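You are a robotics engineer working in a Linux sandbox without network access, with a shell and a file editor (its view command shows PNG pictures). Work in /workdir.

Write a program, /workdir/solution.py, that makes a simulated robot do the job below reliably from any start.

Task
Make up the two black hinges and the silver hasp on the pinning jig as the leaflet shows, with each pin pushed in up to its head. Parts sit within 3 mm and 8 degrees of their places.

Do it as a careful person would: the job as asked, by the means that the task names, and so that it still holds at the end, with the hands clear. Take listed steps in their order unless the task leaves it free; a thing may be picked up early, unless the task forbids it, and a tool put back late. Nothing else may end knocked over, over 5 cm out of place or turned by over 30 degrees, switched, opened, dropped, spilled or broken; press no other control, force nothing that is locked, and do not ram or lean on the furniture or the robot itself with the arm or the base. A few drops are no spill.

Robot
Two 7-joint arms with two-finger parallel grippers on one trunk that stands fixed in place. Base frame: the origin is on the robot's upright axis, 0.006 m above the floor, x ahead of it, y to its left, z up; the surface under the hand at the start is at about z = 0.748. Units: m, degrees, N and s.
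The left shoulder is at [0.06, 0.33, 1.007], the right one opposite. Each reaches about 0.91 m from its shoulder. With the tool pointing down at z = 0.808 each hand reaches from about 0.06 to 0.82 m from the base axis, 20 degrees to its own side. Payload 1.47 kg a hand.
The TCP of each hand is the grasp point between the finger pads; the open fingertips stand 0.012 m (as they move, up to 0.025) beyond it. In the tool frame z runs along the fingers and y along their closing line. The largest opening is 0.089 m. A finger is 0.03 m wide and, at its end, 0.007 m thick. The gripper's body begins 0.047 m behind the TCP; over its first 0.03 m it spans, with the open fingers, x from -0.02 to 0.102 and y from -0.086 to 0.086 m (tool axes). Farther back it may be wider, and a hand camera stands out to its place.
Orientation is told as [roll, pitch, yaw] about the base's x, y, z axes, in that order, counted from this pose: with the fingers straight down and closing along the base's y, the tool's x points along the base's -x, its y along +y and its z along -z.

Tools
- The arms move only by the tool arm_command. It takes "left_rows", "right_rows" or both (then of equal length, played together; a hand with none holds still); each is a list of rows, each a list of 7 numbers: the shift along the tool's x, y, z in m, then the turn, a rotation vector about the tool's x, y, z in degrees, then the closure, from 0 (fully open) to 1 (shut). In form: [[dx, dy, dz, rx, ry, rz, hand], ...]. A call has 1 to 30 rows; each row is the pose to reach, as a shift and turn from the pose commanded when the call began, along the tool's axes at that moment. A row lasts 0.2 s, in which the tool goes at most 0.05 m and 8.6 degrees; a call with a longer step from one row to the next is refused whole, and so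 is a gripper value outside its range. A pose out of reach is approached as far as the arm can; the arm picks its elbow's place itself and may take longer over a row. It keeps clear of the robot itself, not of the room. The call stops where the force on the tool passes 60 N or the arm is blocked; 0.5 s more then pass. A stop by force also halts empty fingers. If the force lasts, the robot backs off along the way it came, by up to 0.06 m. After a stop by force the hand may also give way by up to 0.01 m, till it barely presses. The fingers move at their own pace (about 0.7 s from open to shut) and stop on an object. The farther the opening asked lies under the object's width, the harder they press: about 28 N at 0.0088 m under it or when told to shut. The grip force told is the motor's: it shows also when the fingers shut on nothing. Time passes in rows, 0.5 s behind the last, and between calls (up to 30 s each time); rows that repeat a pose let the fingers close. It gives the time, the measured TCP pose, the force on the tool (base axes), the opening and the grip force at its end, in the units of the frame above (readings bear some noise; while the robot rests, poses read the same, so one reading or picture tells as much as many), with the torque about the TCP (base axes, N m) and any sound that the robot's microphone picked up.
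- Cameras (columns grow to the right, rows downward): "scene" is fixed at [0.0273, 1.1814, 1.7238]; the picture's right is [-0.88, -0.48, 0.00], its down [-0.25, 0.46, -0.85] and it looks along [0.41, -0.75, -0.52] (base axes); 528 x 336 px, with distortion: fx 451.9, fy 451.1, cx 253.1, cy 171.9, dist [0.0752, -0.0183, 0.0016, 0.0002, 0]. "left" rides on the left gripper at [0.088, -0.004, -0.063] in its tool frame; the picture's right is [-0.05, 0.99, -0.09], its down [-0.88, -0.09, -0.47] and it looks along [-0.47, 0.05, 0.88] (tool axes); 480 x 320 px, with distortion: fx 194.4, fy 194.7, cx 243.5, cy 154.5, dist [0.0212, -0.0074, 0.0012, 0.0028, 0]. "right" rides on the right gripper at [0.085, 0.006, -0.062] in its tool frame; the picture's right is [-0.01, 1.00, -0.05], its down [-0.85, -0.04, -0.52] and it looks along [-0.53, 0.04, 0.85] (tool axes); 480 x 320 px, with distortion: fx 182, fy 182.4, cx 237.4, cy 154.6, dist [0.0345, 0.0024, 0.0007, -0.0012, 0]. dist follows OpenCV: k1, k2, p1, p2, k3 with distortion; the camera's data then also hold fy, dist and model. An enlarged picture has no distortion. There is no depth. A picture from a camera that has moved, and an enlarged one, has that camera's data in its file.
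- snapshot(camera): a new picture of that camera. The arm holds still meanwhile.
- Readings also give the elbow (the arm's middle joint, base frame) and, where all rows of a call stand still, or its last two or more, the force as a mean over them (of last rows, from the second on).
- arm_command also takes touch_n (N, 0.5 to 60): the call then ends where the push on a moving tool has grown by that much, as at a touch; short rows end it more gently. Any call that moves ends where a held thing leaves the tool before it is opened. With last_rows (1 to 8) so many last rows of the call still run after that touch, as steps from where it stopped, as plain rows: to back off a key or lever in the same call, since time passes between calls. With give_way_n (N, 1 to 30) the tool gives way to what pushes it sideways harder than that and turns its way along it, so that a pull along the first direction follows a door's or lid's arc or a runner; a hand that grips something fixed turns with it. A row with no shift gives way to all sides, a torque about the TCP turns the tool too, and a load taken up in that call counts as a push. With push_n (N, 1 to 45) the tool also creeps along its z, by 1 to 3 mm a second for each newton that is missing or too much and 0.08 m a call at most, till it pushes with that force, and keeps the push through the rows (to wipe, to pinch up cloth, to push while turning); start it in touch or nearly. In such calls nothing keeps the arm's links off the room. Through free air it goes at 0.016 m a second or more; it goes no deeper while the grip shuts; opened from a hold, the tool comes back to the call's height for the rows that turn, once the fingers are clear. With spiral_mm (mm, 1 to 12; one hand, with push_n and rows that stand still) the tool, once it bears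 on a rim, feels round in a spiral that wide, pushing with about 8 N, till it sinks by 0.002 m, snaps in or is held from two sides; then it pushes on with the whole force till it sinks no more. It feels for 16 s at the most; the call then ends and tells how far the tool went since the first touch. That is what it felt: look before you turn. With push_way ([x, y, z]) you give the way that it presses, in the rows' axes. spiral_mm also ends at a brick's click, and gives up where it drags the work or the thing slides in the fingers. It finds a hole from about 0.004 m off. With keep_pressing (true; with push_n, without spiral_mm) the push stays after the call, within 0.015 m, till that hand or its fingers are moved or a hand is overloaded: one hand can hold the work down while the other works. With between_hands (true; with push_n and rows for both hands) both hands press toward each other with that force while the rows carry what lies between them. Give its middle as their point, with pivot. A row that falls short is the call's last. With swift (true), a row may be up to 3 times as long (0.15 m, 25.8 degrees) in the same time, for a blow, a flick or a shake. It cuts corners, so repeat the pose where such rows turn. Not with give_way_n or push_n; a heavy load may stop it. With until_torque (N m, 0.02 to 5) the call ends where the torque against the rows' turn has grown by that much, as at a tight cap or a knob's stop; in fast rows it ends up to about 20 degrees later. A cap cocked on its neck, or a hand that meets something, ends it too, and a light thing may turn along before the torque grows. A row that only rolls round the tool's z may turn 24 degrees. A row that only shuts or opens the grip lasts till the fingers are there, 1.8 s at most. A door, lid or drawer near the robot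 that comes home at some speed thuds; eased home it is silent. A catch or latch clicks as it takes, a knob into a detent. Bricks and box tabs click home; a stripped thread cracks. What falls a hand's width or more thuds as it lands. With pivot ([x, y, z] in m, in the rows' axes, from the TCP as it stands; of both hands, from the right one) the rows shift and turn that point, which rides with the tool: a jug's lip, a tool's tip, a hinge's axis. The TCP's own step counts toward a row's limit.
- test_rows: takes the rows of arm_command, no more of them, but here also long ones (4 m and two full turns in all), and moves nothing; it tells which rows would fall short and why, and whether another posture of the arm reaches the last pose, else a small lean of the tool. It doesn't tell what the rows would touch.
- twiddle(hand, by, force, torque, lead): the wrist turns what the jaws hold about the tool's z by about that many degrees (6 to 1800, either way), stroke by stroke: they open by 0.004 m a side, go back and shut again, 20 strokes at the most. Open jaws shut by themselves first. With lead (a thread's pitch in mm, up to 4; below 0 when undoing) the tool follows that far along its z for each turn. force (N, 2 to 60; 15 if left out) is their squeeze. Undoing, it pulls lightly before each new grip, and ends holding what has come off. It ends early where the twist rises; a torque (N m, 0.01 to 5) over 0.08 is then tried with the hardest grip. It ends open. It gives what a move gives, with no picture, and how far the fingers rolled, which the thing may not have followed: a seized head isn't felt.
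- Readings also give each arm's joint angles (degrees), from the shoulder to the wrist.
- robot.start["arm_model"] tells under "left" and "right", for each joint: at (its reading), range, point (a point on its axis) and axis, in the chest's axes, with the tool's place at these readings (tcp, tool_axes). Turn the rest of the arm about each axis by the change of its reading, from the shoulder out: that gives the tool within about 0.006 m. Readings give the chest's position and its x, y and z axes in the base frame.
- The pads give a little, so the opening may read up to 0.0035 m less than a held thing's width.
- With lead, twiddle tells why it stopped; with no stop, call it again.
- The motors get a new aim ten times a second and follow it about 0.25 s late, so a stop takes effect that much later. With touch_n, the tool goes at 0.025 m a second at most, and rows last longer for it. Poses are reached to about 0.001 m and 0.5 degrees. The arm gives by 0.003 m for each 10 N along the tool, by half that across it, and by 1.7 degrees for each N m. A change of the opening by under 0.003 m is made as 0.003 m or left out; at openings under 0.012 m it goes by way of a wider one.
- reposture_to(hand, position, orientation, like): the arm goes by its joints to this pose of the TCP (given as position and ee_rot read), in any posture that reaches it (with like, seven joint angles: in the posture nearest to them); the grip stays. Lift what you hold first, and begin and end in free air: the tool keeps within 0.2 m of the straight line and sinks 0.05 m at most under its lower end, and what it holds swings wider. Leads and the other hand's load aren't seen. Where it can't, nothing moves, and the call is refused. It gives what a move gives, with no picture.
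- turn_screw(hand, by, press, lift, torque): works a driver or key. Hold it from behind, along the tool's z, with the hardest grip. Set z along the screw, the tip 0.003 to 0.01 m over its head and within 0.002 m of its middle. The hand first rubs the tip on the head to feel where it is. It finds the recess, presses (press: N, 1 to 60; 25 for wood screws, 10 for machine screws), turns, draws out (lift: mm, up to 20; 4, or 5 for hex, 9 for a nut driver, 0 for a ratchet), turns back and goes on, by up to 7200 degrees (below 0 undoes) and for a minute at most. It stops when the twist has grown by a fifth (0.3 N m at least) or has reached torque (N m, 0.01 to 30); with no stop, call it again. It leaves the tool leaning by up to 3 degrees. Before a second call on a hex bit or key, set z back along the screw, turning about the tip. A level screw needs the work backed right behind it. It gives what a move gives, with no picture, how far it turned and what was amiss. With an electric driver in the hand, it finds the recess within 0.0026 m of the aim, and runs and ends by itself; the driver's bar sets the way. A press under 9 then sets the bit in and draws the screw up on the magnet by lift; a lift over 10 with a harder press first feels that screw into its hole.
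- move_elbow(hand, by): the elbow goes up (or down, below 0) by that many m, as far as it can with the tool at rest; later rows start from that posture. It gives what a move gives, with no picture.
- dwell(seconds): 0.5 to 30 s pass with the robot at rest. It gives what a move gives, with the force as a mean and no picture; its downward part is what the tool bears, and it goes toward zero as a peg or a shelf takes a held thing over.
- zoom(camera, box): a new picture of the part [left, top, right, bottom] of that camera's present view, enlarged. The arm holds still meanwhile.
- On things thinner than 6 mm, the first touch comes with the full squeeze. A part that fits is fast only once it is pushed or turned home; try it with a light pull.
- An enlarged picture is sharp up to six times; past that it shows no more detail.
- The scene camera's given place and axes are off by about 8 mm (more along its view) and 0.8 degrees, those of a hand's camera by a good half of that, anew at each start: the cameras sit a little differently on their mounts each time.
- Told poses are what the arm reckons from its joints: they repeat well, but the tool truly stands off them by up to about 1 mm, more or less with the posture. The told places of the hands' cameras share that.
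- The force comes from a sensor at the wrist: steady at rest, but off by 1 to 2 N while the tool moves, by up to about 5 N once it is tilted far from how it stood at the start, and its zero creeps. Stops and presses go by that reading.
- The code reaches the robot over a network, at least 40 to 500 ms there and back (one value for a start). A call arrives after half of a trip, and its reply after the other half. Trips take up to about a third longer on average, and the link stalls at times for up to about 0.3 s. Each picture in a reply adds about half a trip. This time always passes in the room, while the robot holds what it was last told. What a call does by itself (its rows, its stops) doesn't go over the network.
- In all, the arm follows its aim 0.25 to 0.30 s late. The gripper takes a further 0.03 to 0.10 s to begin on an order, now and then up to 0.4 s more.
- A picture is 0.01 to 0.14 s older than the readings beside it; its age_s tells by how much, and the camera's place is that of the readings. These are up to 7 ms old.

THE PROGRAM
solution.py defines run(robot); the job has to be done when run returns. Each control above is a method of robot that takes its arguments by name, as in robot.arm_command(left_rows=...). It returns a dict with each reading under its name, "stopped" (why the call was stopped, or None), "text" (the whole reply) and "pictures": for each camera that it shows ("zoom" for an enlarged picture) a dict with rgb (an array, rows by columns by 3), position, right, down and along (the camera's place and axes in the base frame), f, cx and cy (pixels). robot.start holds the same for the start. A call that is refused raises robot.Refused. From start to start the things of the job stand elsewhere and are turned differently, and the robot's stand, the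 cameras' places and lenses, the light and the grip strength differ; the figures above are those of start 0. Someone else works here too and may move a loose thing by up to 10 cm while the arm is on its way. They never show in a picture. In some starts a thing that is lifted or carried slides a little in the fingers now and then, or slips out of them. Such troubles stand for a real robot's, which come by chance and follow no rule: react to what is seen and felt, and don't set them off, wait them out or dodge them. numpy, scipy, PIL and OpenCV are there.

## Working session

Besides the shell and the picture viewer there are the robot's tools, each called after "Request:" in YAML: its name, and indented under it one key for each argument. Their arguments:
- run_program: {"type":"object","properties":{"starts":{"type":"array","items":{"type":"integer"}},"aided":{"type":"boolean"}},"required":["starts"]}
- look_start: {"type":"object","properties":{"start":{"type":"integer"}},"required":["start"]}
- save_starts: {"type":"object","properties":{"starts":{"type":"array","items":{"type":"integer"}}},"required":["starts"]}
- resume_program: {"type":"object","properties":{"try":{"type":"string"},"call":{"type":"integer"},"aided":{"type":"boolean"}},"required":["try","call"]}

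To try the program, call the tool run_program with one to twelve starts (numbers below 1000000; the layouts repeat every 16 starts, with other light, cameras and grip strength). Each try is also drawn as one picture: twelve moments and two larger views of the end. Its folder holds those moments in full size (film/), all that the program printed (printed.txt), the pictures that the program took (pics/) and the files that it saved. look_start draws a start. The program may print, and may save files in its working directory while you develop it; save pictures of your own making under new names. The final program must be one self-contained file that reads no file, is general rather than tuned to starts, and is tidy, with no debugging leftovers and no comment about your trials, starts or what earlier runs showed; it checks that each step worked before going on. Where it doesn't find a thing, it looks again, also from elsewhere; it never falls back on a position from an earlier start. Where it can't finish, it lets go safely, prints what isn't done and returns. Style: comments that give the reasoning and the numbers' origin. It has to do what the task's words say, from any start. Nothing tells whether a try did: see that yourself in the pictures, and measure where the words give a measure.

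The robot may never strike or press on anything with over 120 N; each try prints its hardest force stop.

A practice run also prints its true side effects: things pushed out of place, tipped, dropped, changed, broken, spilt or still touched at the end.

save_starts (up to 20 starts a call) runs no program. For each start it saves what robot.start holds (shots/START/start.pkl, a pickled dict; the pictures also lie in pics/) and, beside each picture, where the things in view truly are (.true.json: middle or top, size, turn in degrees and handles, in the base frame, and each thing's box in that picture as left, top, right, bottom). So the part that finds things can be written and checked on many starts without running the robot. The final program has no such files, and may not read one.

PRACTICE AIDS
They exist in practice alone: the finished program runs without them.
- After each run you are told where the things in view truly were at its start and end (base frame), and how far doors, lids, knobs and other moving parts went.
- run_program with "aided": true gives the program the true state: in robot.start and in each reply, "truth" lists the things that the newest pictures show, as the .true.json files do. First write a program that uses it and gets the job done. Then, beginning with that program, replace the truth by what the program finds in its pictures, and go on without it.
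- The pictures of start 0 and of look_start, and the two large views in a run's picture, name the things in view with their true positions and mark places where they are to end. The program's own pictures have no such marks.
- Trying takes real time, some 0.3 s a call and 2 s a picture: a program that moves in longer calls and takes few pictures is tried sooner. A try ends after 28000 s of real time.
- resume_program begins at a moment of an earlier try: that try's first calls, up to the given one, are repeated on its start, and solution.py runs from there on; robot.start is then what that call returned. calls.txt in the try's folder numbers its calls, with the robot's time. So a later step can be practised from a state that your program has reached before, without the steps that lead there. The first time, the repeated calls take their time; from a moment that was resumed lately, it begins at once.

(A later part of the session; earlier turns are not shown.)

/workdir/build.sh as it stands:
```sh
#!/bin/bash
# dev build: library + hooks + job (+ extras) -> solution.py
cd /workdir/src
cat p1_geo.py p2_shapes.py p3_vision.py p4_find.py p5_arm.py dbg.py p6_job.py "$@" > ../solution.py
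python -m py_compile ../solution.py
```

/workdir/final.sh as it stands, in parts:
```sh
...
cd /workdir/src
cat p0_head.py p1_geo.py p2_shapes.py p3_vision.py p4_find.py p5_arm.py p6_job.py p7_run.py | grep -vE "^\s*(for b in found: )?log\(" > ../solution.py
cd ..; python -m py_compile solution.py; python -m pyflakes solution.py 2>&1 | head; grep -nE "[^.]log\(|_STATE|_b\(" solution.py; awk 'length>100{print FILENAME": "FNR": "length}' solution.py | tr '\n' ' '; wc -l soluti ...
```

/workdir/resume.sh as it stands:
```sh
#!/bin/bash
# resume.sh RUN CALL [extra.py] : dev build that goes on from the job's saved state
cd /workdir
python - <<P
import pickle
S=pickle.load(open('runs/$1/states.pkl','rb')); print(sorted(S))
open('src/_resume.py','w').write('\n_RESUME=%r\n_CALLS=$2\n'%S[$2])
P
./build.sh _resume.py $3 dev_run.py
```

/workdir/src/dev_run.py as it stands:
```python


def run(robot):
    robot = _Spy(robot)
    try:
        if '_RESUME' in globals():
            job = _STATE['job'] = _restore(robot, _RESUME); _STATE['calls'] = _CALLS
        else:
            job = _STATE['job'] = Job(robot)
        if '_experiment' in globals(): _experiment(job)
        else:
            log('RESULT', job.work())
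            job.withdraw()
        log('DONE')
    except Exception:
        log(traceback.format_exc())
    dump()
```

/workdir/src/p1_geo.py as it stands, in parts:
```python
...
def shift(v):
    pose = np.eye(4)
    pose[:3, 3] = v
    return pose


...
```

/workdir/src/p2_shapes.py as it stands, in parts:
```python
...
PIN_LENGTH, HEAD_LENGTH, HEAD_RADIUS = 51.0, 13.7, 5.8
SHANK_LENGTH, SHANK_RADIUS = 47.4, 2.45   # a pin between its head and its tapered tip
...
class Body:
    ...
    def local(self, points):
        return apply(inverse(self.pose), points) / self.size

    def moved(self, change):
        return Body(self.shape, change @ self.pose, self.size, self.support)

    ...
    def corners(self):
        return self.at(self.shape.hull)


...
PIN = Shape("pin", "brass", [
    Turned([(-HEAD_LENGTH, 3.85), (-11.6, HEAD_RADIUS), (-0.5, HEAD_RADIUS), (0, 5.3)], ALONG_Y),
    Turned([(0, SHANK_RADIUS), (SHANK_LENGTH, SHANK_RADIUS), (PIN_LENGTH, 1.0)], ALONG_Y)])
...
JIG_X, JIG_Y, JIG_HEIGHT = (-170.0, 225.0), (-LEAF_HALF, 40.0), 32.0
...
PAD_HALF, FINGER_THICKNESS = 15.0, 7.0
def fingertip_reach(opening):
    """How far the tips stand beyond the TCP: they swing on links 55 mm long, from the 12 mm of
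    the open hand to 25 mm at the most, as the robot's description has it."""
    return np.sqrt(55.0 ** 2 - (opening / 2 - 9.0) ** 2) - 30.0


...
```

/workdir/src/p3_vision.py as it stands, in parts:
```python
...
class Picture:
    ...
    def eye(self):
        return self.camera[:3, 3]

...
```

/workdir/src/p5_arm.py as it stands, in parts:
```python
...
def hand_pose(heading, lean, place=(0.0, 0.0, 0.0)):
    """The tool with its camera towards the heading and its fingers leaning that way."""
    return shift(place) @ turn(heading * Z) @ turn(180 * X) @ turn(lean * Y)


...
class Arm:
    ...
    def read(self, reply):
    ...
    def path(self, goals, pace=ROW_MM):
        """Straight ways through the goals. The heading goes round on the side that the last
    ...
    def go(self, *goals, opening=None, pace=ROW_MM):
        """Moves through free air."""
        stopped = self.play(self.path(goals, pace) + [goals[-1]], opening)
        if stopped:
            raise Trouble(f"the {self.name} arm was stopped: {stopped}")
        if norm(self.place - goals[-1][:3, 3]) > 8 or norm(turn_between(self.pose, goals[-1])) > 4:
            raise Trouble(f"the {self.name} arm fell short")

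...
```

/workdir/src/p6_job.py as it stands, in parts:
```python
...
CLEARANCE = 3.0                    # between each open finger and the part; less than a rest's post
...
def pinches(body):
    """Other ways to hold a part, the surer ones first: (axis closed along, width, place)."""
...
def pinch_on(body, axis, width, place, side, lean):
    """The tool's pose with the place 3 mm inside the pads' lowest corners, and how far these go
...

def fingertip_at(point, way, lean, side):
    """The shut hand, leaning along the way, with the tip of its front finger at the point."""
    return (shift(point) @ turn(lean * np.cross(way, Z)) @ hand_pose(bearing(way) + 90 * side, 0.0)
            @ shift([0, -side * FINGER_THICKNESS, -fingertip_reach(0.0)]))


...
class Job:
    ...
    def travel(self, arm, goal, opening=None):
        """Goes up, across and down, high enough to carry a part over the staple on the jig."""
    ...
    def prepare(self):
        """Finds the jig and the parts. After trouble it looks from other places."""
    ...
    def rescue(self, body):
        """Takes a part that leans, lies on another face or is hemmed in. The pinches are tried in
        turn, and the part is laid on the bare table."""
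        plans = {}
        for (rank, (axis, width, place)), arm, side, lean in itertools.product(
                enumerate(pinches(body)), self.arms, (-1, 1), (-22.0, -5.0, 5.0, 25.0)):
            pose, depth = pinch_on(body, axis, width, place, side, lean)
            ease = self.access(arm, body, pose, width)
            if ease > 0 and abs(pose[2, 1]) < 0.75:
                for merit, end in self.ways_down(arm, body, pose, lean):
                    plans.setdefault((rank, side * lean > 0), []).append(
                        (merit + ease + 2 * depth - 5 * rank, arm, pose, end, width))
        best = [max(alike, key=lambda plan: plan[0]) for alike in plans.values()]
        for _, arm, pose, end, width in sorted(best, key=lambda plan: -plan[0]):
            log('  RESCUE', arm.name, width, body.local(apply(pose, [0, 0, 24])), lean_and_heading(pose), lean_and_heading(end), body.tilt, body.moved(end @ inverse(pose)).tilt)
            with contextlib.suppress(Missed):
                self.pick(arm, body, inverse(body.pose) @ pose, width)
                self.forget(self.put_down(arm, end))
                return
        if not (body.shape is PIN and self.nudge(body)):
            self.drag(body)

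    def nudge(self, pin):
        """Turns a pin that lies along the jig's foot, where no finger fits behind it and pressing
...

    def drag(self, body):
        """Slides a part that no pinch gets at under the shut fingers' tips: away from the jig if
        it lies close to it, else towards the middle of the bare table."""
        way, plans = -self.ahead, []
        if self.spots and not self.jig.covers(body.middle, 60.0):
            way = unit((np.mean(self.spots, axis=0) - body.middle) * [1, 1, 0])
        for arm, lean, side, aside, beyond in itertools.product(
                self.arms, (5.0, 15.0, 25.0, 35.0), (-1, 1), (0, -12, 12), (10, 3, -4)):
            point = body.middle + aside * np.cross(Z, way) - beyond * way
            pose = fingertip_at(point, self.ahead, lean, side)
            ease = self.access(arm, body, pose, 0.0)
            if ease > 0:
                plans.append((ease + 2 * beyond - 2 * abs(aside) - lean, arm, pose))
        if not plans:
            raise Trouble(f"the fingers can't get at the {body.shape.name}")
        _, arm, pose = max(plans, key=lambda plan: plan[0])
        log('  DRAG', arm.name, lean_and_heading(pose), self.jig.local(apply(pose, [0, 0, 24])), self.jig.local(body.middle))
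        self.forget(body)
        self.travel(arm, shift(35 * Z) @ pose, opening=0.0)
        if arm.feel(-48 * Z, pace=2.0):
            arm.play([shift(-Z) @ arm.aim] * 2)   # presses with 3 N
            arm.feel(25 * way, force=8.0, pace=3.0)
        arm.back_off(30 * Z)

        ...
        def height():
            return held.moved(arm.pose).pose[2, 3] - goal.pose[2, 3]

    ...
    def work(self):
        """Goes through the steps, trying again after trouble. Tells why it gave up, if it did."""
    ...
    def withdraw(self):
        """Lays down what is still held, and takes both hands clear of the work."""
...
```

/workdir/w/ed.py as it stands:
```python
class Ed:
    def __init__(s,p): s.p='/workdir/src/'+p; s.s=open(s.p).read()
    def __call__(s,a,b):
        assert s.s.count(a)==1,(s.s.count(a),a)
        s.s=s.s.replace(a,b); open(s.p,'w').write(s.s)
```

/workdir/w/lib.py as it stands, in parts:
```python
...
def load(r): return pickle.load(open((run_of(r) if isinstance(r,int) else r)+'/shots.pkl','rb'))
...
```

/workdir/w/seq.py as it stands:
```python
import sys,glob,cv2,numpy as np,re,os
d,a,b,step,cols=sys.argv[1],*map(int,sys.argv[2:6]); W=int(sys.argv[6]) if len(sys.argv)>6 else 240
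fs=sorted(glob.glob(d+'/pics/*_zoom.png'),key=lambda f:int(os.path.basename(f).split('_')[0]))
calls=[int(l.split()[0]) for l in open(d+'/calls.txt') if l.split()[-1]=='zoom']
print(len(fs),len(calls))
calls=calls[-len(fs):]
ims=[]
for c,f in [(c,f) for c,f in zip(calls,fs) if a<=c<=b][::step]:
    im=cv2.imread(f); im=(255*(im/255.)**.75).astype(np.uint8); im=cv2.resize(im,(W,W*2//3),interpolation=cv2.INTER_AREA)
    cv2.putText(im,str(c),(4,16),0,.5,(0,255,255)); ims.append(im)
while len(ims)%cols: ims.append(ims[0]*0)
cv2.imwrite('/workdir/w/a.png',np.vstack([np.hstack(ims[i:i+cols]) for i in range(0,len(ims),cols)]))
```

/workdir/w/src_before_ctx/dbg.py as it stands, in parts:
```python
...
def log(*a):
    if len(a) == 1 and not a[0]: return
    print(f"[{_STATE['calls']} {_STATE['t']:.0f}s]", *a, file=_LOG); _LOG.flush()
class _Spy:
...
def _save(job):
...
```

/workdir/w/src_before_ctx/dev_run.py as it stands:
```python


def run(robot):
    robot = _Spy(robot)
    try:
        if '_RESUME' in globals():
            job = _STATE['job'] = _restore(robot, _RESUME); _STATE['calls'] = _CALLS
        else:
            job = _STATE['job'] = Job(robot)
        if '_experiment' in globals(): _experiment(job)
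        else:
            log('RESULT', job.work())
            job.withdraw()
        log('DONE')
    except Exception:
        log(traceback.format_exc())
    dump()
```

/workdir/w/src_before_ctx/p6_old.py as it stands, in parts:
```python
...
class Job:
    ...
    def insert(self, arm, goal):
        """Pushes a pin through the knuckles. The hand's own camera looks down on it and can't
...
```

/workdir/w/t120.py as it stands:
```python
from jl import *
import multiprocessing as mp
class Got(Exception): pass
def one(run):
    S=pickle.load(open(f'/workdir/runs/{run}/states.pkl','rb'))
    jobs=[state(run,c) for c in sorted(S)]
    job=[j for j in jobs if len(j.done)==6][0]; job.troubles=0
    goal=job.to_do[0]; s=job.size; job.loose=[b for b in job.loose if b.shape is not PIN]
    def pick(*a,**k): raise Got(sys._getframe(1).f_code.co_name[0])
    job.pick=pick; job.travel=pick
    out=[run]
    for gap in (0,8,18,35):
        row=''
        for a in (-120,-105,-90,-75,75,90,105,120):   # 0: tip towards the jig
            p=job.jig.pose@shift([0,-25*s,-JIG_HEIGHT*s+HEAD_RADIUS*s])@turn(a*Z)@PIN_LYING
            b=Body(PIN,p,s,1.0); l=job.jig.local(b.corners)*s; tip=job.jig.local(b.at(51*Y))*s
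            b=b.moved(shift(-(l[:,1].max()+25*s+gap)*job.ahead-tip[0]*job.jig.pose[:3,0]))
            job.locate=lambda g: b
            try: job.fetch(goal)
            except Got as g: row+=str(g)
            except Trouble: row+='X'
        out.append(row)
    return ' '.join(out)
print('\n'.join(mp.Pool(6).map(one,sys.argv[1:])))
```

Request:
resume_program:
  try: "050_start109"
  call: 1

```text
start 109: the program ran to its end; ended at 4 s after 0 calls; force stops 0; side effects: none; picture: runs/051_start109/film.png
truly, at the start (base frame, m): outer hinge leaf middle [0.649, 0.266, 0.749], turned -95.0 degrees; inner hinge leaf middle [0.712, -0.237, 0.748], turned -94.0 degrees; long hinge pin middle [0.682, 0.025, 0.746], turned -110.0 degrees; outer hinge leaf middle [0.642, 0.19, 0.749], turned -95.0 degrees; inner hinge leaf middle [0.707, -0.308, 0.748], turned -94.0 degrees; long hinge pin middle [0.669, -0.011, 0.746], turned -110.0 degrees; outer hasp leaf middle [0.656, 0.343, 0.749], turned -95.0 degrees; slotted hasp strap middle [0.702, -0.402, 0.748], turned -94.0 degrees; long hinge pin middle [0.656, -0.047, 0.746], turned -110.0 degrees; trunk staple middle [0.763, 0.242, 0.734], turned 166.0 degrees; outer leaf board middle [0.649, 0.268, 0.732], turned -95.0 degrees; large thumb nut middle [0.65, 0.503, 0.737], turned -101.0 degrees; pin board middle [0.661, -0.038, 0.734], turned -110.0 degrees; large thumb nut middle [0.659, 0.553, 0.737], turned -101.0 degrees; inner leaf board middle [0.706, -0.328, 0.732], turned -94.0 degrees; back stop middle [0.72, 0.563, 0.745], turned -101.0 degrees
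truly, at the end (base frame, m): outer hinge leaf middle [0.649, 0.266, 0.749], turned -95.0 degrees; inner hinge leaf middle [0.712, -0.237, 0.748], turned -94.0 degrees; long hinge pin middle [0.682, 0.025, 0.746], turned -110.0 degrees; outer hinge leaf middle [0.642, 0.19, 0.749], turned -95.0 degrees; inner hinge leaf middle [0.707, -0.308, 0.748], turned -94.0 degrees; long hinge pin middle [0.669, -0.011, 0.746], turned -110.0 degrees; outer hasp leaf middle [0.656, 0.343, 0.749], turned -95.0 degrees; slotted hasp strap middle [0.702, -0.402, 0.748], turned -94.0 degrees; long hinge pin middle [0.656, -0.047, 0.746], turned -110.0 degrees; trunk staple middle [0.763, 0.242, 0.734], turned 166.0 degrees; outer leaf board middle [0.649, 0.268, 0.732], turned -95.0 degrees; large thumb nut middle [0.65, 0.503, 0.737], turned -101.0 degrees; pin board middle [0.661, -0.038, 0.734], turned -110.0 degrees; leaflet middle [0.935, 0.077, 0.84], turned -95.0 degrees; large thumb nut middle [0.659, 0.553, 0.737], turned -101.0 degrees; inner leaf board middle [0.706, -0.328, 0.732], turned -94.0 degrees
```

```bash
cd /workdir && tail -3 runs/051_start109/log.txt
```

```text
                ~~~~~~~~~~~~~~~~~^^^^^^
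KeyError: 'left'
```

Request:
resume_program:
  try: "050_start109"
  call: 0

```text
refused: call: 1 to 1132 in that try
```

Request:
save_starts:
  starts: [109]

```text
shots/109: start.pkl, pics/000_scene.true.json, pics/000_right.true.json, pics/000_left.true.json
```

```bash
cd /workdir && cat > w/fromstart.sh <<'E'
#!/bin/bash
# fromstart.sh START : dev build for resume at call 1 of a final-build try; only prepares and saves the state
cd /workdir
python - <<P
import pickle,numpy as np
s=pickle.load(open('shots/$1/start.pkl','rb'))
def plain(o):
    if isinstance(o,dict): return {k:plain(v) for k,v in o.items() if k not in('rgb','text')}
    if isinstance(o,(np.ndarray,np.generic)): return o.tolist()
    if isinstance(o,(list,tuple)): return [plain(v) for v in o]
    return o
open('src/_start.py','w').write('''
_START=%r
for _p in _START['pictures'].values(): _p['rgb']=np.zeros((320,480,3))
_spy_init=_Spy.__init__
def _init(s,robot): _spy_init(s,robot); _STATE['now']=robot.start; s.start=_START
_Spy.__init__=_init
def _experiment(job):
    for arm in job.arms: arm.read(_STATE['now']); arm.aim=arm.pose
    job.prepare(); log('STATE', _save(job))
'''%plain(s))
P
./build.sh _start.py dev_run.py
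E
chmod +x w/fromstart.sh; w/fromstart.sh 109
```

```text
(no output)
```

Request:
resume_program:
  try: "050_start109"
  call: 1

```text
start 109: the program ran to its end; ended at 87 s after 49 calls; force stops 0; side effects: none; picture: runs/053_start109/film.png
truly, at the start (base frame, m): outer hinge leaf middle [0.649, 0.266, 0.749], turned -95.0 degrees; inner hinge leaf middle [0.712, -0.237, 0.748], turned -94.0 degrees; long hinge pin middle [0.682, 0.025, 0.746], turned -110.0 degrees; outer hinge leaf middle [0.642, 0.19, 0.749], turned -95.0 degrees; inner hinge leaf middle [0.707, -0.308, 0.748], turned -94.0 degrees; long hinge pin middle [0.669, -0.011, 0.746], turned -110.0 degrees; outer hasp leaf middle [0.656, 0.343, 0.749], turned -95.0 degrees; slotted hasp strap middle [0.702, -0.402, 0.748], turned -94.0 degrees; long hinge pin middle [0.656, -0.047, 0.746], turned -110.0 degrees; trunk staple middle [0.763, 0.242, 0.734], turned 166.0 degrees; outer leaf board middle [0.649, 0.268, 0.732], turned -95.0 degrees; large thumb nut middle [0.65, 0.503, 0.737], turned -101.0 degrees; pin board middle [0.661, -0.038, 0.734], turned -110.0 degrees; large thumb nut middle [0.659, 0.553, 0.737], turned -101.0 degrees; inner leaf board middle [0.706, -0.328, 0.732], turned -94.0 degrees; back stop middle [0.72, 0.563, 0.745], turned -101.0 degrees
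truly, at the end (base frame, m): outer hinge leaf middle [0.649, 0.266, 0.749], turned -95.0 degrees; inner hinge leaf middle [0.712, -0.237, 0.748], turned -94.0 degrees; long hinge pin middle [0.682, 0.025, 0.746], turned -110.0 degrees; outer hinge leaf middle [0.642, 0.19, 0.749], turned -95.0 degrees; inner hinge leaf middle [0.707, -0.308, 0.748], turned -94.0 degrees; long hinge pin middle [0.669, -0.011, 0.746], turned -110.0 degrees; outer hasp leaf middle [0.656, 0.343, 0.749], turned -95.0 degrees; long hinge pin middle [0.656, -0.047, 0.746], turned -110.0 degrees; trunk staple middle [0.763, 0.242, 0.734], turned 166.0 degrees; pin board middle [0.661, -0.038, 0.734], turned -110.0 degrees; inner leaf board middle [0.706, -0.328, 0.732], turned -94.0 degrees; leaflet middle [0.935, 0.077, 0.84], turned -95.0 degrees; outer leaf board middle [0.649, 0.268, 0.732], turned -95.0 degrees; large thumb nut middle [0.65, 0.503, 0.737], turned -101.0 degrees; large thumb nut middle [0.659, 0.553, 0.737], turned -101.0 degrees; back stop middle [0.72, 0.563, 0.745], turned -101.0 degrees
```

```bash
cd /workdir && cat > src/x7.py <<'E'

def _experiment(job):
    for arm in job.arms: arm.read(job.robot.start); arm.aim, arm.asked = arm.pose, arm.opening
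    job.done, job.loose = job.goals[:-1], []
    job.lost = [job.goals[-1].moved(shift(-55 * job.ahead - 20 * Z))]
    log('RESULT', job.work()); job.withdraw()
E
./resume.sh 053_start109 49 x7.py; sed -n '583,600p' runs/050_start109/calls.txt | tr '\n' ';'
```

```text
[49]
583 949.1 s arm_command;584 951.0 s arm_command;585 952.7 s arm_command;586 954.2 s arm_command;587 955.9 s arm_command;588 957.4 s arm_command;589 959.4 s arm_command;590 961.5 s arm_command;591 963.0 s arm_command;592 965.4 s arm_command;593 965.8 s zoom;594 966.5 s zoom;595 968.6 s zoom;596 970.3 s arm_command;597 972.6 s reposture_to;598 974.1 s arm_command;599 975.6 s arm_command;600 976.0 s zoom;
```

Request:
resume_program:
  try: "050_start109"
  call: 1132

```text
start 109: the program ran to its end; ended at 3920 s after 696 calls; force stops 0; side effects: none; picture: runs/054_start109/film.png
truly, at the start (base frame, m): outer hinge leaf middle [0.649, 0.266, 0.749], turned -95.0 degrees; inner hinge leaf middle [0.712, -0.237, 0.748], turned -94.0 degrees; long hinge pin middle [0.682, 0.025, 0.746], turned -110.0 degrees; outer hinge leaf middle [0.642, 0.19, 0.749], turned -95.0 degrees; inner hinge leaf middle [0.707, -0.308, 0.748], turned -94.0 degrees; long hinge pin middle [0.669, -0.011, 0.746], turned -110.0 degrees; outer hasp leaf middle [0.656, 0.343, 0.749], turned -95.0 degrees; slotted hasp strap middle [0.702, -0.402, 0.748], turned -94.0 degrees; long hinge pin middle [0.656, -0.047, 0.746], turned -110.0 degrees; trunk staple middle [0.763, 0.242, 0.734], turned 166.0 degrees; outer leaf board middle [0.649, 0.268, 0.732], turned -95.0 degrees; large thumb nut middle [0.65, 0.503, 0.737], turned -101.0 degrees; pin board middle [0.661, -0.038, 0.734],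 turned -110.0 degrees; large thumb nut middle [0.659, 0.553, 0.737], turned -101.0 degrees; inner leaf board middle [0.706, -0.328, 0.732], turned -94.0 degrees; back stop middle [0.72, 0.563, 0.745], turned -101.0 degrees
truly, at the end (base frame, m): outer hinge leaf middle [0.789, 0.126, 0.758], turned -92.0 degrees; inner hinge leaf middle [0.781, -0.022, 0.758], turned -92.0 degrees; long hinge pin middle [0.783, 0.108, 0.759], turned -92.0 degrees; outer hinge leaf middle [0.783, 0.013, 0.758], turned -94.0 degrees; inner hinge leaf middle [0.787, 0.09, 0.759], turned -94.0 degrees; long hinge pin middle [0.754, 0.028, 0.726], turned 169.0 degrees; outer hasp leaf middle [0.776, -0.1, 0.758], turned -93.0 degrees; slotted hasp strap middle [0.773, -0.161, 0.758], turned -93.0 degrees; long hinge pin middle [0.775, -0.004, 0.758], turned -95.0 degrees; trunk staple middle [0.771, -0.186, 0.762], turned -93.0 degrees; outer leaf board middle [0.65, 0.268, 0.732], turned -95.0 degrees; inner leaf board middle [0.706, -0.328, 0.732], turned -94.0 degrees; large thumb nut middle [0.65, 0.503, 0.737], turned -101.0 degrees; large thumb nut middle [0.659, 0.553, 0.737], turned -101.0 degrees; back stop middle [0.72, 0.563, 0.745], turned -101.0 degrees; plate board middle [0.72, 0.563, 0.732], turned -101.0 degrees
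```

```bash
cd /workdir && grep -E "NUDGE|DRAG|RESCUE|TROUBLE|RESULT|TEXT" runs/054_start109/log.txt | sed -E 's/  +/ /g' | cut -c1-190 | head -14; python w/seq.py runs/054_start109 0 1215 2 4 380
```

```text
[66 2292s] NUDGE right (array([-0., 0., 0.]), np.float64(-3.088876675692355)) 6.014822793371943 pin [ 745.6 -122.2 727.5] yaw -4.3 tilt 0.0 sup 0.90
[84 2333s] NUDGE right (array([-0., 0., 0.]), np.float64(-3.088876675692355)) 8.648829230315933 pin [ 745.6 -102.4 727.5] yaw -7.2 tilt 0.0 sup 0.95
[102 2374s] NUDGE right (array([-0., 0., 0.]), np.float64(-3.088876675692355)) 7.0038290194472195 pin [748.5 -84.5 727.5] yaw -7.7 tilt 0.0 sup 0.93
[120 2415s] NUDGE right (array([-0.27, -4.99, 0. ]), np.float64(-3.088876675692355)) 8.299500441429423 pin [749.2 -65.7 727.3] yaw -9.4 tilt 6.1 sup 0.93
[129 2444s] TROUBLE the pin won't lie so that it can be taken
[147 2469s] NUDGE right (array([-0.27, -4.99, 0. ]), np.float64(-3.088876675692355)) 11.66231475528816 pin [748.6 -40.8 727.5] yaw -12.1 tilt 0.0 sup 0.89
[165 2510s] NUDGE right (array([-0.54, -9.99, 0. ]), np.float64(-3.088876675692354)) 13.282158856010886 pin [749.2 -16.9 726.5] yaw -13.7 tilt 2.9 sup 0.82
[183 2554s] NUDGE left (array([-12.4 , -9.42, 0. ]), np.float64(-2.0351878200252953)) 16.276582072819853 pin [749.5 11.6 727.5] yaw -16.9 tilt 0.0 sup 0.92
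[204 2597s] DRAG left (array([ -0.81, -14.98, 0. ]), np.float64(86.91112332430764)) [-28.61 -45.34 -27.89] [-28.61 -34.26 -26.29]
[212 2622s] TROUBLE the pin won't lie so that it can be taken
[222 2640s] DRAG left (array([ -0.81, -14.98, 0. ]), np.float64(-93.08887667569236)) [-28.66 -44.75 -27.89] [-28.66 -33.67 -26.29]
[240 2680s] DRAG left (array([ -0.81, -14.98, 0. ]), np.float64(86.91112332430764)) [-29.41 -44.94 -27.89] [-29.41 -33.86 -26.29]
[258 2721s] DRAG left (array([ -0.81, -14.98, 0. ]), np.float64(86.91112332430764)) [-29.44 -44.57 -27.89] [-29.44 -33.49 -26.29]
[276 2762s] DRAG left (array([ -0.81, -14.98, 0. ]), np.float64(86.91112332430764)) [-28.37 -43.35 -27.89] [-28.37 -32.27 -26.29]
162 412
```

View /workdir/w/a.png

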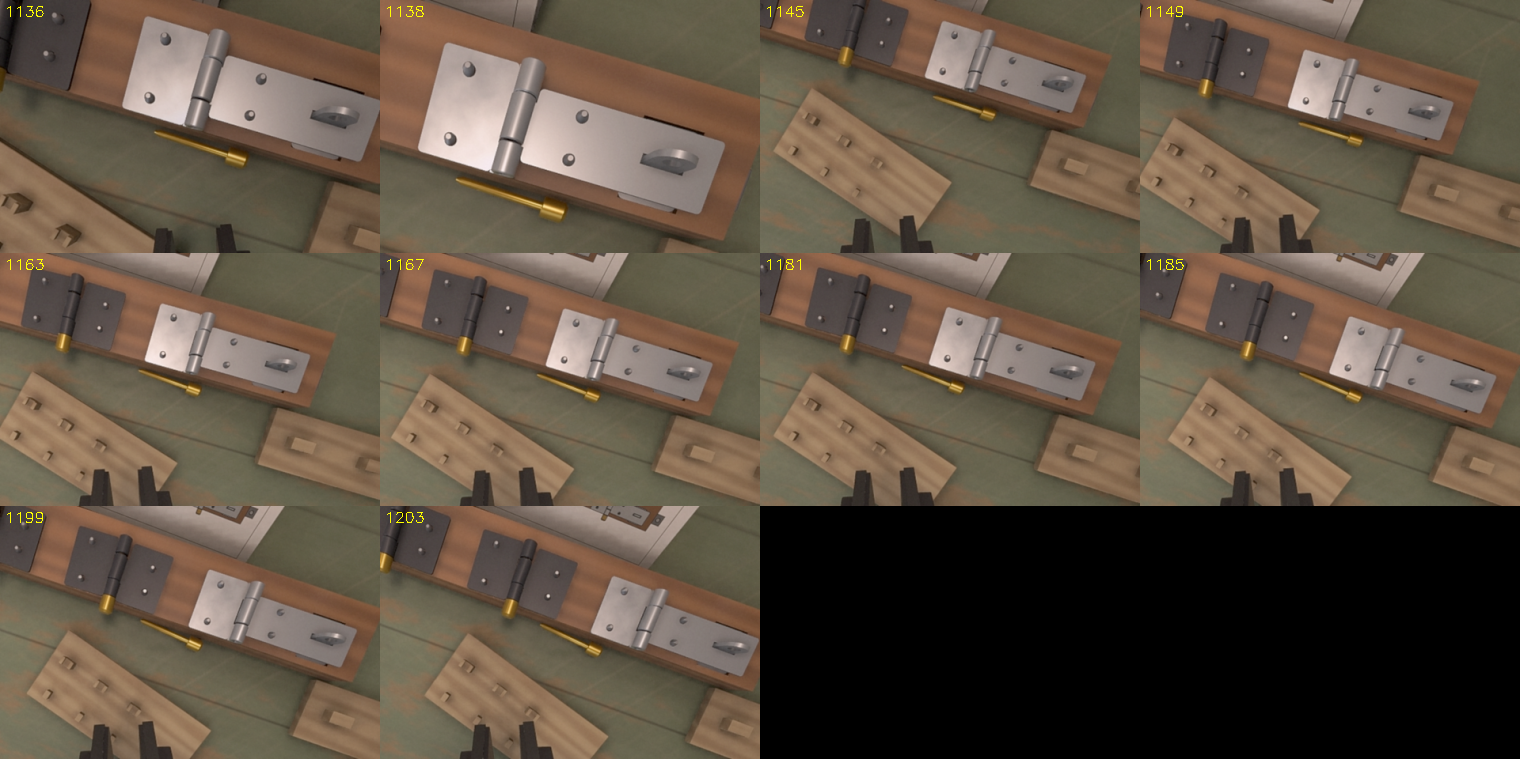

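```bash
cd /workdir && python - <<'E'
import sys,re
sys.path.insert(0,'w')
from ed import Ed
e=Ed('p6_job.py')
a=e.s.index("        if not (body.shape is PIN and self.nudge(body)):"); b=e.s.index("    def drag(self, body):")
e(e.s[a:b],"        self.drag(body)\n\n")
e('''def fingertip_at(point, way, lean, side):
''','''def holds_on(body):
    """(rank, tool's pose, lean, width, depth) for all the ways to hold a part that lies badly."""
    for (rank, (axis, width, place)), side, lean in itertools.product(
            enumerate(pinches(body)), (-1, 1), (-22.0, -5.0, 5.0, 25.0)):
        pose, depth = pinch_on(body, axis, width, place, side, lean)
        yield (rank, side * lean > 0), pose, lean, width, depth
    # No finger fits behind a pin that has rolled against the jig's foot. Its head is pinched end
    # to end instead, with the pads' lower edge on the shank and reaching a little beyond it.
    if body.shape is PIN:
        reach = fingertip_reach(HEAD_LENGTH * body.size) + SHANK_RADIUS * body.size - 0.5
        for heading, lean, beyond in itertools.product(
                (0, 180), (0, 5, 10, 14, 17, 20, 25), (0.0, 1.5, 3.0, 5.0, 9.0)):
            pose = (body.pose @ hand_pose(heading, lean, -HEAD_LENGTH / 2 * body.size * Y)
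                    @ shift([beyond - PAD_HALF, 0.0, -reach]))
            drop = (2 * PAD_HALF - beyond) * np.sin(np.radians(lean))   # of the other corners
            if drop < (HEAD_RADIUS + SHANK_RADIUS) * body.size:
                yield (4, heading), pose, lean, HEAD_LENGTH, min(beyond, 5.0)


def fingertip_at(point, way, lean, side):
''')
e('''        for (rank, (axis, width, place)), arm, side, lean in itertools.product(
                enumerate(pinches(body)), self.arms, (-1, 1), (-22.0, -5.0, 5.0, 25.0)):
            pose, depth = pinch_on(body, axis, width, place, side, lean)
''','''        for (kind, pose, lean, width, depth), arm in itertools.product(holds_on(body), self.arms):
''')
e('''                    plans.setdefault((rank, side * lean > 0), []).append(
                        (merit + ease + 2 * depth - 5 * rank, arm, pose, end, width))
''','''                    plans.setdefault(kind, []).append(
                        (merit + ease + 2 * depth - 5 * kind[0], arm, pose, end, width))
''')
e('''"""(rank, tool's pose, lean, width, depth) for all the ways to hold a part that lies badly."""''',
  '''"""((rank, side), tool's pose, lean, width, depth) for each way to hold a badly lying part."""''')
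E
./resume.sh 053_start109 49 x7.py; cd w; sed -i 's/for gap in (0,8,18,35)/for gap in (-1,0,4,8,18)/; s/(-120,-105,-90,-75,75,90,105,120)/(-115,-105,-95,-86,-75,-68,68,75,86,95,105,115)/' t120.py;  python t120.py 045_start7{5,6,7,8,9} 046_start8{0,1,2,3,4} 046_start90 047_start85 040_start7{0,1,2,3} 2>&1 | tail -20
```

```text
[49]
045_start75 rrrrrrrrrrrr rrrrrrrrrrrr rrrrrffrrrrr rrrrrffrrrrr ssrrffffrrss
045_start76 rdrrrrrrrrdr rrrrrrrrrrrr rrrrrssrrrrr rrrrrffrrrrr sssrffffrssf
045_start77 rdrrrrrrrrdr rrrrrrrrrrrr rrrrrffrrrrr rrrrrffrrrrr ssrrffffrrss
045_start78 rdrrrrrrrrdr rrrrrrrrrrrr rrrrrffrrrrr rrrrrffrrrrr fsrrffffrrss
045_start79 rrrrrrrrrrrr rrrrrrrrrrrr rrrrrffrrrrr rrrrrffrrrrr ssrrffffrrss
046_start80 rrrrrrrrrrrr rrrrrrrrrrrr rrrrrffrrrrr rrrrffffrrrr ssrrffffrrss
046_start81 rrrrrrrrrrrr rrrrrrrrrrrr rrrrrffrrrrr rrrrffffrrrr ssrrffffrrss
046_start82 rrrrrrrrrrrr rrrrrrrrrrrr rrrrrsfrrrrr rrrrrffrrrrr ssrrsfffrrss
046_start83 rdrrrrrrrrdd rrrrrrrrrrrd rrrrrffrrrrr rrrrrffrrrrr ssrrffffrrss
046_start84 rdrrrrrrrrdr rrrrrrrrrrrr rrrrrsrrrrrr rrrrrffrrrrr sssrffffrssf
046_start90 rrrrrrrrrrrr rrrrrrrrrrrr rrrrrffrrrrr rrrrrffrrrrr ssrrffffrrss
047_start85 rrrrrrrrrrrr rrrrrrrrrrrr rrrrrffrrrrr rrrrrffrrrrr ssrrffffrrss
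040_start70 ddrrrrrrrrdr rrrrrrrrrrrr rrrrrssrrrrr rrrrrffrrrrr ssrrffffrrsf
040_start71 rrrrrrrrrrrr rrrrrrrrrrrr rrrrrffrrrrr rrrrrffrrrrr ssrrffffrrss
040_start72 rrrrrrrrrrrr rrrrrrrrrrrr rrrrrffrrrrr rrrrrffrrrrr ssrrffffrrss
040_start73 drrrrrrrrrrr drrrrrrrrrrr rrrrrffrrrrr rrrrffffrrrr ssrrffffrrss
```

Request:
resume_program:
  try: "050_start109"
  call: 1132

```text
start 109: the program ran to its end; ended at 2638 s after 199 calls; force stops 0; side effects: none; picture: runs/055_start109/film.png
truly, at the start (base frame, m): outer hinge leaf middle [0.649, 0.266, 0.749], turned -95.0 degrees; inner hinge leaf middle [0.712, -0.237, 0.748], turned -94.0 degrees; long hinge pin middle [0.682, 0.025, 0.746], turned -110.0 degrees; outer hinge leaf middle [0.642, 0.19, 0.749], turned -95.0 degrees; inner hinge leaf middle [0.707, -0.308, 0.748], turned -94.0 degrees; long hinge pin middle [0.669, -0.011, 0.746], turned -110.0 degrees; outer hasp leaf middle [0.656, 0.343, 0.749], turned -95.0 degrees; slotted hasp strap middle [0.702, -0.402, 0.748], turned -94.0 degrees; long hinge pin middle [0.656, -0.047, 0.746], turned -110.0 degrees; trunk staple middle [0.763, 0.242, 0.734], turned 166.0 degrees; outer leaf board middle [0.649, 0.268, 0.732], turned -95.0 degrees; large thumb nut middle [0.65, 0.503, 0.737], turned -101.0 degrees; pin board middle [0.661, -0.038, 0.734], turned -110.0 degrees; large thumb nut middle [0.659, 0.553, 0.737], turned -101.0 degrees; inner leaf board middle [0.706, -0.328, 0.732], turned -94.0 degrees; back stop middle [0.72, 0.563, 0.745], turned -101.0 degrees
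truly, at the end (base frame, m): outer hinge leaf middle [0.789, 0.126, 0.758], turned -92.0 degrees; inner hinge leaf middle [0.781, -0.022, 0.759], turned -94.0 degrees; long hinge pin middle [0.783, 0.108, 0.759], turned -92.0 degrees; outer hinge leaf middle [0.783, 0.013, 0.758], turned -92.0 degrees; inner hinge leaf middle [0.787, 0.09, 0.759], turned -94.0 degrees; long hinge pin middle [0.745, -0.122, 0.726], turned 172.0 degrees; outer hasp leaf middle [0.776, -0.1, 0.758], turned -93.0 degrees; slotted hasp strap middle [0.773, -0.161, 0.758], turned -93.0 degrees; long hinge pin middle [0.776, -0.005, 0.759], turned -92.0 degrees; trunk staple middle [0.771, -0.186, 0.762], turned -93.0 degrees; outer leaf board middle [0.65, 0.268, 0.732], turned -95.0 degrees; inner leaf board middle [0.706, -0.328, 0.732], turned -94.0 degrees; large thumb nut middle [0.65, 0.503, 0.737], turned -101.0 degrees; large thumb nut middle [0.659, 0.553, 0.737], turned -101.0 degrees; back stop middle [0.72, 0.563, 0.745], turned -101.0 degrees; plate board middle [0.72, 0.563, 0.732], turned -101.0 degrees
```

```bash
cd /workdir && grep -E "DRAG|RESCUE|TROUBLE|RESULT|MISSED|STAGE|gap" runs/055_start109/log.txt | sed -E 's/  +/ /g; s/np.float64//g' | cut -c1-170 | head -14
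```

```text
[54 2273s] gap -3.38 jig -3.05 leaf 0.94 pin [ 772.4 -119.4 758.6] yaw -93.4 tilt 1.5 sup 0.15
[62 2285s] MISSED the pin is out of reach
[66 2293s] RESCUE right 13.7 [-12.59 -6.85 -0.8 ] (array([ -5.85, -16.56, 0. ]), (-4.524376441076673)) (array([ 13.04, -10.91, 0. ]), (50.08147764363539)) 4.4559588312836
[69 2301s] TROUBLE the pin isn't where it was
[75 2310s] gap 6.39 jig 6.74 leaf 0.94 pin [ 762.7 -117.7 758.9] yaw -93.5 tilt 0.4 sup 0.15
[82 2321s] MISSED the pin is out of reach
[86 2329s] RESCUE right 13.7 [-10.64 -6.85 -0.21] (array([ -1.33, -16.95, 0. ]), (-4.4842995143881295)) (array([ 13.04, -10.91, 0. ]), (50.08147764363539)) 1.406396291861
[89 2337s] TROUBLE the pin isn't where it was
[95 2346s] gap 6.57 jig 6.91 leaf 0.92 pin [ 762.6 -117.3 759. ] yaw -93.4 tilt 0.2 sup 0.17
[102 2357s] MISSED the pin is out of reach
[106 2365s] RESCUE right 13.7 [-10.64 -6.85 -0.21] (array([ -1.33, -16.95, 0. ]), (-4.488890651511177)) (array([ 13.04, -10.91, 0. ]), (50.08147764363539)) 1.411911151420
[109 2373s] TROUBLE the pin isn't where it was
[116 2384s] gap 47.01 jig 47.34 leaf 0.93 pin [ 722.4 -111.3 758.5] yaw -93.3 tilt 1.2 sup 0.03
[123 2396s] MISSED the pin is out of reach
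```

```bash
cd /workdir && sed -n '/^\[66 /,/^\[69 .*TROUBLE/p' runs/055_start109/log.txt | sed -E 's/  +/ /g; s/np.float64//g' | cut -c1-150 | tail -5; python w/v.py /workdir/runs/055_start109 c67-69 1 1.5
```

```text
[66 2293s] part pin [ 745.5 -121.6 726.4] yaw -5.2 tilt 4.5 sup 0.95
[66 2293s] RESCUE right 13.7 [-12.59 -6.85 -0.8 ] (array([ -5.85, -16.56, 0. ]), (-4.524376441076673)) (array([ 13.04, -10.91, 0. ]), (50.081477643635
[68 2301s] at right [ 724.2 -142.3 805.9] [24.2 44.6 -7.9 84.6 -9.1 37.7 30.1] [ 284. -236.8 1179.1]
[69 2301s] look pin [ 747.2 -121.7 734.4] yaw -3.3 tilt 4.5 sup 0.36
[69 2301s] TROUBLE the pin isn't where it was
```

View /workdir/w/a.png

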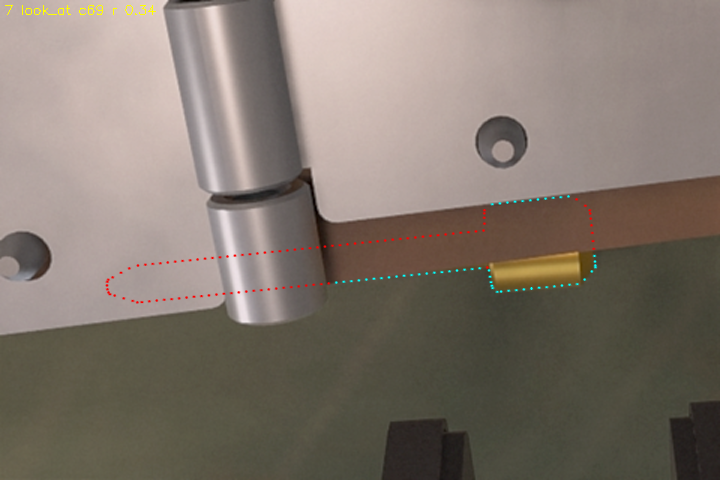

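```bash
cd /workdir && grep -n "def pick" -A16 src/p6_job.py | cut -c1-130 && grep -c "def holds_on" src/p6_job.py && grep -c "def hidden_by" src/p6_job.py
```

```text
495:    def pick(self, arm, body, grip, width=None):
496-        """Takes the part up, after two looks from ever closer."""
497-        width = held_width(body, width)
498-        self.forget(body)
499-        self.travel(arm, shift(55 * Z) @ body.pose @ grip, opening=width + 2 * CLEARANCE)
500-        body = self.look_at(arm, body, 12.0, 8.0)
501-        pose = body.pose @ grip
502-        up = unit(Z - pose[2, 1] * pose[:3, 1])   # the hand comes down in the plane of its pads
503-        tips = apply(pose, [[x, 0.0, fingertip_reach(width)] for x in (-PAD_HALF, PAD_HALF)])
504-        hover = (body.corners @ up).max() - (tips @ up).min() + 4
505-        arm.go(shift(hover * up) @ pose)
506-        body = self.look_at(arm, body, 2.0, 0.0)
507-        arm.settle(shift(hover * up) @ body.pose @ grip)
508-        arm.feel(-(hover - 2.5) * up, pace=2.0)
509-        log('   TOUCHED' * bool(arm.stopped))
510-        if (arm.pose - body.pose @ grip)[2, 3] > 5.0:
511-            raise Missed(f"something is in the fingers' way at the {body.shape.name}")
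1
0
```

```bash
cd /workdir && python - <<'E'
import sys,re
sys.path.insert(0,'w')
from ed import Ed
e=Ed('p6_job.py')
e('''        self.travel(arm, shift(55 * Z) @ body.pose @ grip, opening=width + 2 * CLEARANCE)
''','''        high = shift(55 * Z) @ body.pose @ grip
        self.travel(arm, shift(-self.step_back(arm, body, high) * self.ahead) @ high,
                    opening=width + 2 * CLEARANCE)
''')
e('''        arm.go(shift(hover * up) @ pose)
        body = self.look_at(arm, body, 2.0, 0.0)
''','''        if self.step_back(arm, body, shift(hover * up) @ pose):   # no closer look is to be had
            hover = 55.0
        else:
            arm.go(shift(hover * up) @ pose)
            body = self.look_at(arm, body, 2.0, 0.0)
''')
e('''    def look_at(self, arm, body, reach, yaw):
''','''    def step_back(self, arm, body, pose):
        """How far the hand must draw back from the pose, lest the jig hide a part at its foot."""
        (x, y, z), eye = self.jig.local([body.middle, (pose @ arm.mount)[:3, 3]])
        if z > -5 or y > JIG_Y[0] or not JIG_X[0] < x < JIG_X[1]:
            return 0.0
        gap = max(JIG_Y[0] - y - 8.0, 0.0)   # it is to be seen to a little beyond its middle
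        return self.size * max(eye[1] - JIG_Y[0] + gap * eye[2] / z, 0.0)

    def look_at(self, arm, body, reach, yaw):
''')
e("SHANK_RADIUS * body.size - 0.5\n","SHANK_RADIUS * body.size - 1.0\n")
e("yield (4, heading), pose, lean, HEAD_LENGTH, min(beyond, 5.0)","yield (4, beyond > 2), pose, lean, HEAD_LENGTH, min(beyond, 5.0)")
e('''"""((rank, side), tool's pose, lean, width, depth) for each way to hold a badly lying part."""''',
  '''"""((rank, sort), tool's pose, lean, width, depth) for each way to hold a badly lying part."""''')
E
./resume.sh 053_start109 49 x7.py
```

```text
[49]
```

Request:
resume_program:
  try: "050_start109"
  call: 1132

```text
start 109: the program ran to its end; ended at 2584 s after 178 calls; force stops 0; side effects: none; picture: runs/056_start109/film.png
truly, at the start (base frame, m): outer hinge leaf middle [0.649, 0.266, 0.749], turned -95.0 degrees; inner hinge leaf middle [0.712, -0.237, 0.748], turned -94.0 degrees; long hinge pin middle [0.682, 0.025, 0.746], turned -110.0 degrees; outer hinge leaf middle [0.642, 0.19, 0.749], turned -95.0 degrees; inner hinge leaf middle [0.707, -0.308, 0.748], turned -94.0 degrees; long hinge pin middle [0.669, -0.011, 0.746], turned -110.0 degrees; outer hasp leaf middle [0.656, 0.343, 0.749], turned -95.0 degrees; slotted hasp strap middle [0.702, -0.402, 0.748], turned -94.0 degrees; long hinge pin middle [0.656, -0.047, 0.746], turned -110.0 degrees; trunk staple middle [0.763, 0.242, 0.734], turned 166.0 degrees; outer leaf board middle [0.649, 0.268, 0.732], turned -95.0 degrees; large thumb nut middle [0.65, 0.503, 0.737], turned -101.0 degrees; pin board middle [0.661, -0.038, 0.734], turned -110.0 degrees; large thumb nut middle [0.659, 0.553, 0.737], turned -101.0 degrees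; inner leaf board middle [0.706, -0.328, 0.732], turned -94.0 degrees; back stop middle [0.72, 0.563, 0.745], turned -101.0 degrees
truly, at the end (base frame, m): outer hinge leaf middle [0.789, 0.126, 0.758], turned -92.0 degrees; inner hinge leaf middle [0.781, -0.022, 0.759], turned -94.0 degrees; long hinge pin middle [0.783, 0.108, 0.759], turned -92.0 degrees; outer hinge leaf middle [0.783, 0.013, 0.758], turned -92.0 degrees; inner hinge leaf middle [0.787, 0.09, 0.759], turned -94.0 degrees; long hinge pin middle [0.77, -0.117, 0.758], turned 88.0 degrees; outer hasp leaf middle [0.777, -0.1, 0.758], turned -92.0 degrees; slotted hasp strap middle [0.773, -0.161, 0.758], turned -94.0 degrees; long hinge pin middle [0.776, -0.005, 0.759], turned -92.0 degrees; trunk staple middle [0.771, -0.186, 0.762], turned -93.0 degrees; outer leaf board middle [0.65, 0.268, 0.732], turned -95.0 degrees; inner leaf board middle [0.706, -0.328, 0.732], turned -94.0 degrees; large thumb nut middle [0.65, 0.503, 0.737], turned -101.0 degrees; large thumb nut middle [0.659, 0.553, 0.737], turned -101.0 degrees; back stop middle [0.72, 0.563, 0.745], turned -101.0 degrees; plate board middle [0.72, 0.563, 0.732], turned -101.0 degrees
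```

```bash
cd /workdir && d=$(ls -d runs/0*_start109 | tail -1); echo $d; grep -E "DRAG|RESCUE|TROUBLE|RESULT|MISSED|STAGE|gap|look pin|grip|TOUCHED" $d/log.txt | sed -E 's/  +/ /g; s/np.float64//g' | cut -c1-120 | head -16
```

```text
runs/056_start109
[54 2273s] gap -3.33 jig -2.99 leaf 0.95 pin [ 772.4 -119.2 758.7] yaw -93.4 tilt 1.7 sup 0.17
[62 2285s] MISSED the pin is out of reach
[66 2294s] RESCUE right 13.7 [-10.49 -6.85 -0.7 ] (array([ -7.26, -16.43, 0. ]), (-4.3750833317122435)) (array([ 13.04, 
[69 2304s] look pin [ 745. -122.1 729.2] yaw -4.9 tilt 5.9 sup 0.97
[74 2318s] grip miss [-0.16 0.37 -0.31] [-0.2 0.7 0.3]
[75 2320s] gripped 0.0 13.3893996129333 [-0.4 0.6 0.3] 23.0
[77 2324s] RESCUE right 13.7 [-13.98 -6.85 -1.01] (array([ -7.04, -13.44, 0. ]), (-4.532580823807208)) (array([10.74, -8
[81 2328s] look pin [ 745.4 -114.9 728.3] yaw -3.3 tilt 5.9 sup 0.97
[87 2344s] grip miss [-0.27 -0.21 -0.55] [-0.4 0.7 0.1]
[88 2346s] gripped 0.0 13.3893996129333 [-0.4 1. 1.7] 22.3
[90 2349s] DRAG right (array([ -0.81, -14.98, 0. ]), (86.91112332430764)) [120.7 -42.1 -28.24] [120.7 -31.02 -26.64]
[102 2374s] MISSED the pin is out of reach
[106 2382s] RESCUE right 13.7 [-12.44 -6.85 -1.29] (array([ -0.53, -16.99, 0. ]), (-1.7861003736543046)) (array([ 13.04,
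[109 2391s] look pin [ 743.6 -136.6 726. ] yaw -2.4 tilt 0.0 sup 0.90
[115 2406s] grip miss [1.11 0.19 2.08] [-0.6 0.6 4.3]
[116 2407s] gripped 14.1 13.389399612636058 [0. 0.5 4. ] 27.8
```

```bash
cd /workdir && python - <<'E'
import sys,re
sys.path.insert(0,'w')
from ed import Ed
e=Ed('p6_job.py')
if 'no closer look is to be had' in e.s:
  e('''        if self.step_back(arm, body, shift(hover * up) @ pose):   # no closer look is to be had
            hover = 55.0
''','''        if self.step_back(arm, body, shift(hover * up) @ pose):
            # No closer look is to be had, so the table that the part lies on tells its height.
            lower = min(body.corners[:, 2].min() - self.table, 5.0)
            body, hover = body.moved(shift(-lower * Z)), 55.0
''')
E
./resume.sh 053_start109 49 x7.py
```

```text
[49]
```

Request:
resume_program:
  try: "050_start109"
  call: 599

```text
start 109: the program ran to its end; ended at 1199 s after 132 calls; force stops 0; side effects: none; picture: runs/057_start109/film.png
truly, at the start (base frame, m): outer hinge leaf middle [0.649, 0.266, 0.749], turned -95.0 degrees; inner hinge leaf middle [0.712, -0.237, 0.748], turned -94.0 degrees; long hinge pin middle [0.682, 0.025, 0.746], turned -110.0 degrees; outer hinge leaf middle [0.642, 0.19, 0.749], turned -95.0 degrees; inner hinge leaf middle [0.707, -0.308, 0.748], turned -94.0 degrees; long hinge pin middle [0.669, -0.011, 0.746], turned -110.0 degrees; outer hasp leaf middle [0.656, 0.343, 0.749], turned -95.0 degrees; slotted hasp strap middle [0.702, -0.402, 0.748], turned -94.0 degrees; long hinge pin middle [0.656, -0.047, 0.746], turned -110.0 degrees; trunk staple middle [0.763, 0.242, 0.734], turned 166.0 degrees; outer leaf board middle [0.649, 0.268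, 0.732], turned -95.0 degrees; large thumb nut middle [0.65, 0.503, 0.737], turned -101.0 degrees; pin board middle [0.661, -0.038, 0.734], turned -110.0 degrees; large thumb nut middle [0.659, 0.553, 0.737], turned -101.0 degrees; inner leaf board middle [0.706, -0.328, 0.732], turned -94.0 degrees; back stop middle [0.72, 0.563, 0.745], turned -101.0 degrees
truly, at the end (base frame, m): outer hinge leaf middle [0.789, 0.126, 0.758], turned -92.0 degrees; inner hinge leaf middle [0.781, -0.022, 0.759], turned -94.0 degrees; long hinge pin middle [0.783, 0.108, 0.759], turned -92.0 degrees; outer hinge leaf middle [0.783, 0.013, 0.758], turned -92.0 degrees; inner hinge leaf middle [0.787, 0.09, 0.759], turned -94.0 degrees; long hinge pin middle [0.77, -0.117, 0.758], turned 88.0 degrees; outer hasp leaf middle [0.777, -0.1, 0.758], turned -92.0 degrees; slotted hasp strap middle [0.773, -0.16, 0.758], turned -94.0 degrees; long hinge pin middle [0.776, -0.005, 0.759], turned -92.0 degrees; trunk staple middle [0.771, -0.186, 0.762], turned -93.0 degrees; outer leaf board middle [0.65, 0.268, 0.732], turned -95.0 degrees; inner leaf board middle [0.706, -0.328, 0.732], turned -94.0 degrees; large thumb nut middle [0.65, 0.503, 0.737], turned -101.0 degrees; large thumb nut middle [0.659, 0.553, 0.737], turned -101.0 degrees; back stop middle [0.72, 0.563, 0.745], turned -101.0 degrees; plate board middle [0.72, 0.563, 0.732], turned -101.0 degrees
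```

```bash
cd /workdir && d=$(ls -d runs/0*_start109 | tail -1); echo $d; grep -E "DRAG|RESCUE|TROUBLE|RESULT|MISSED|STAGE|Error|look pin|grip|TOUCHED" $d/log.txt | sed -E 's/  +/ /g; s/np.float64//g' | cut -c1-100 | head -14
```

```text
runs/057_start109
[62 994s] MISSED the pin is out of reach
[66 1003s] RESCUE right 13.7 [-10.49 -6.85 -0.7 ] (array([ -2.03, -16.88, 0. ]), (-6.863961961983669
[69 1012s] look pin [ 742.6 -121.8 728.5] yaw -7.3 tilt 4.4 sup 0.97
[74 1026s] grip miss [ 0.92 -0.07 0.74] [-0.2 0.1 1.6]
[75 1028s] gripped 13.2 13.389399612044206 [-0.6 0.4 2. ] 27.7
[91 1062s] look pin [461.7 149.4 728.6] yaw 49.6 tilt 0.0 sup 0.94
[93 1064s] look pin [462. 149.4 728.4] yaw 49.5 tilt 0.0 sup 0.93
[96 1070s] grip miss [-0.14 -0.88 -0.33] [-0.1 0.1 -0.2]
[97 1071s] gripped 11.700000000000001 11.337009891679472 [ 0. -0.1 0. ] 27.8
[179 1193s] RESULT None
```

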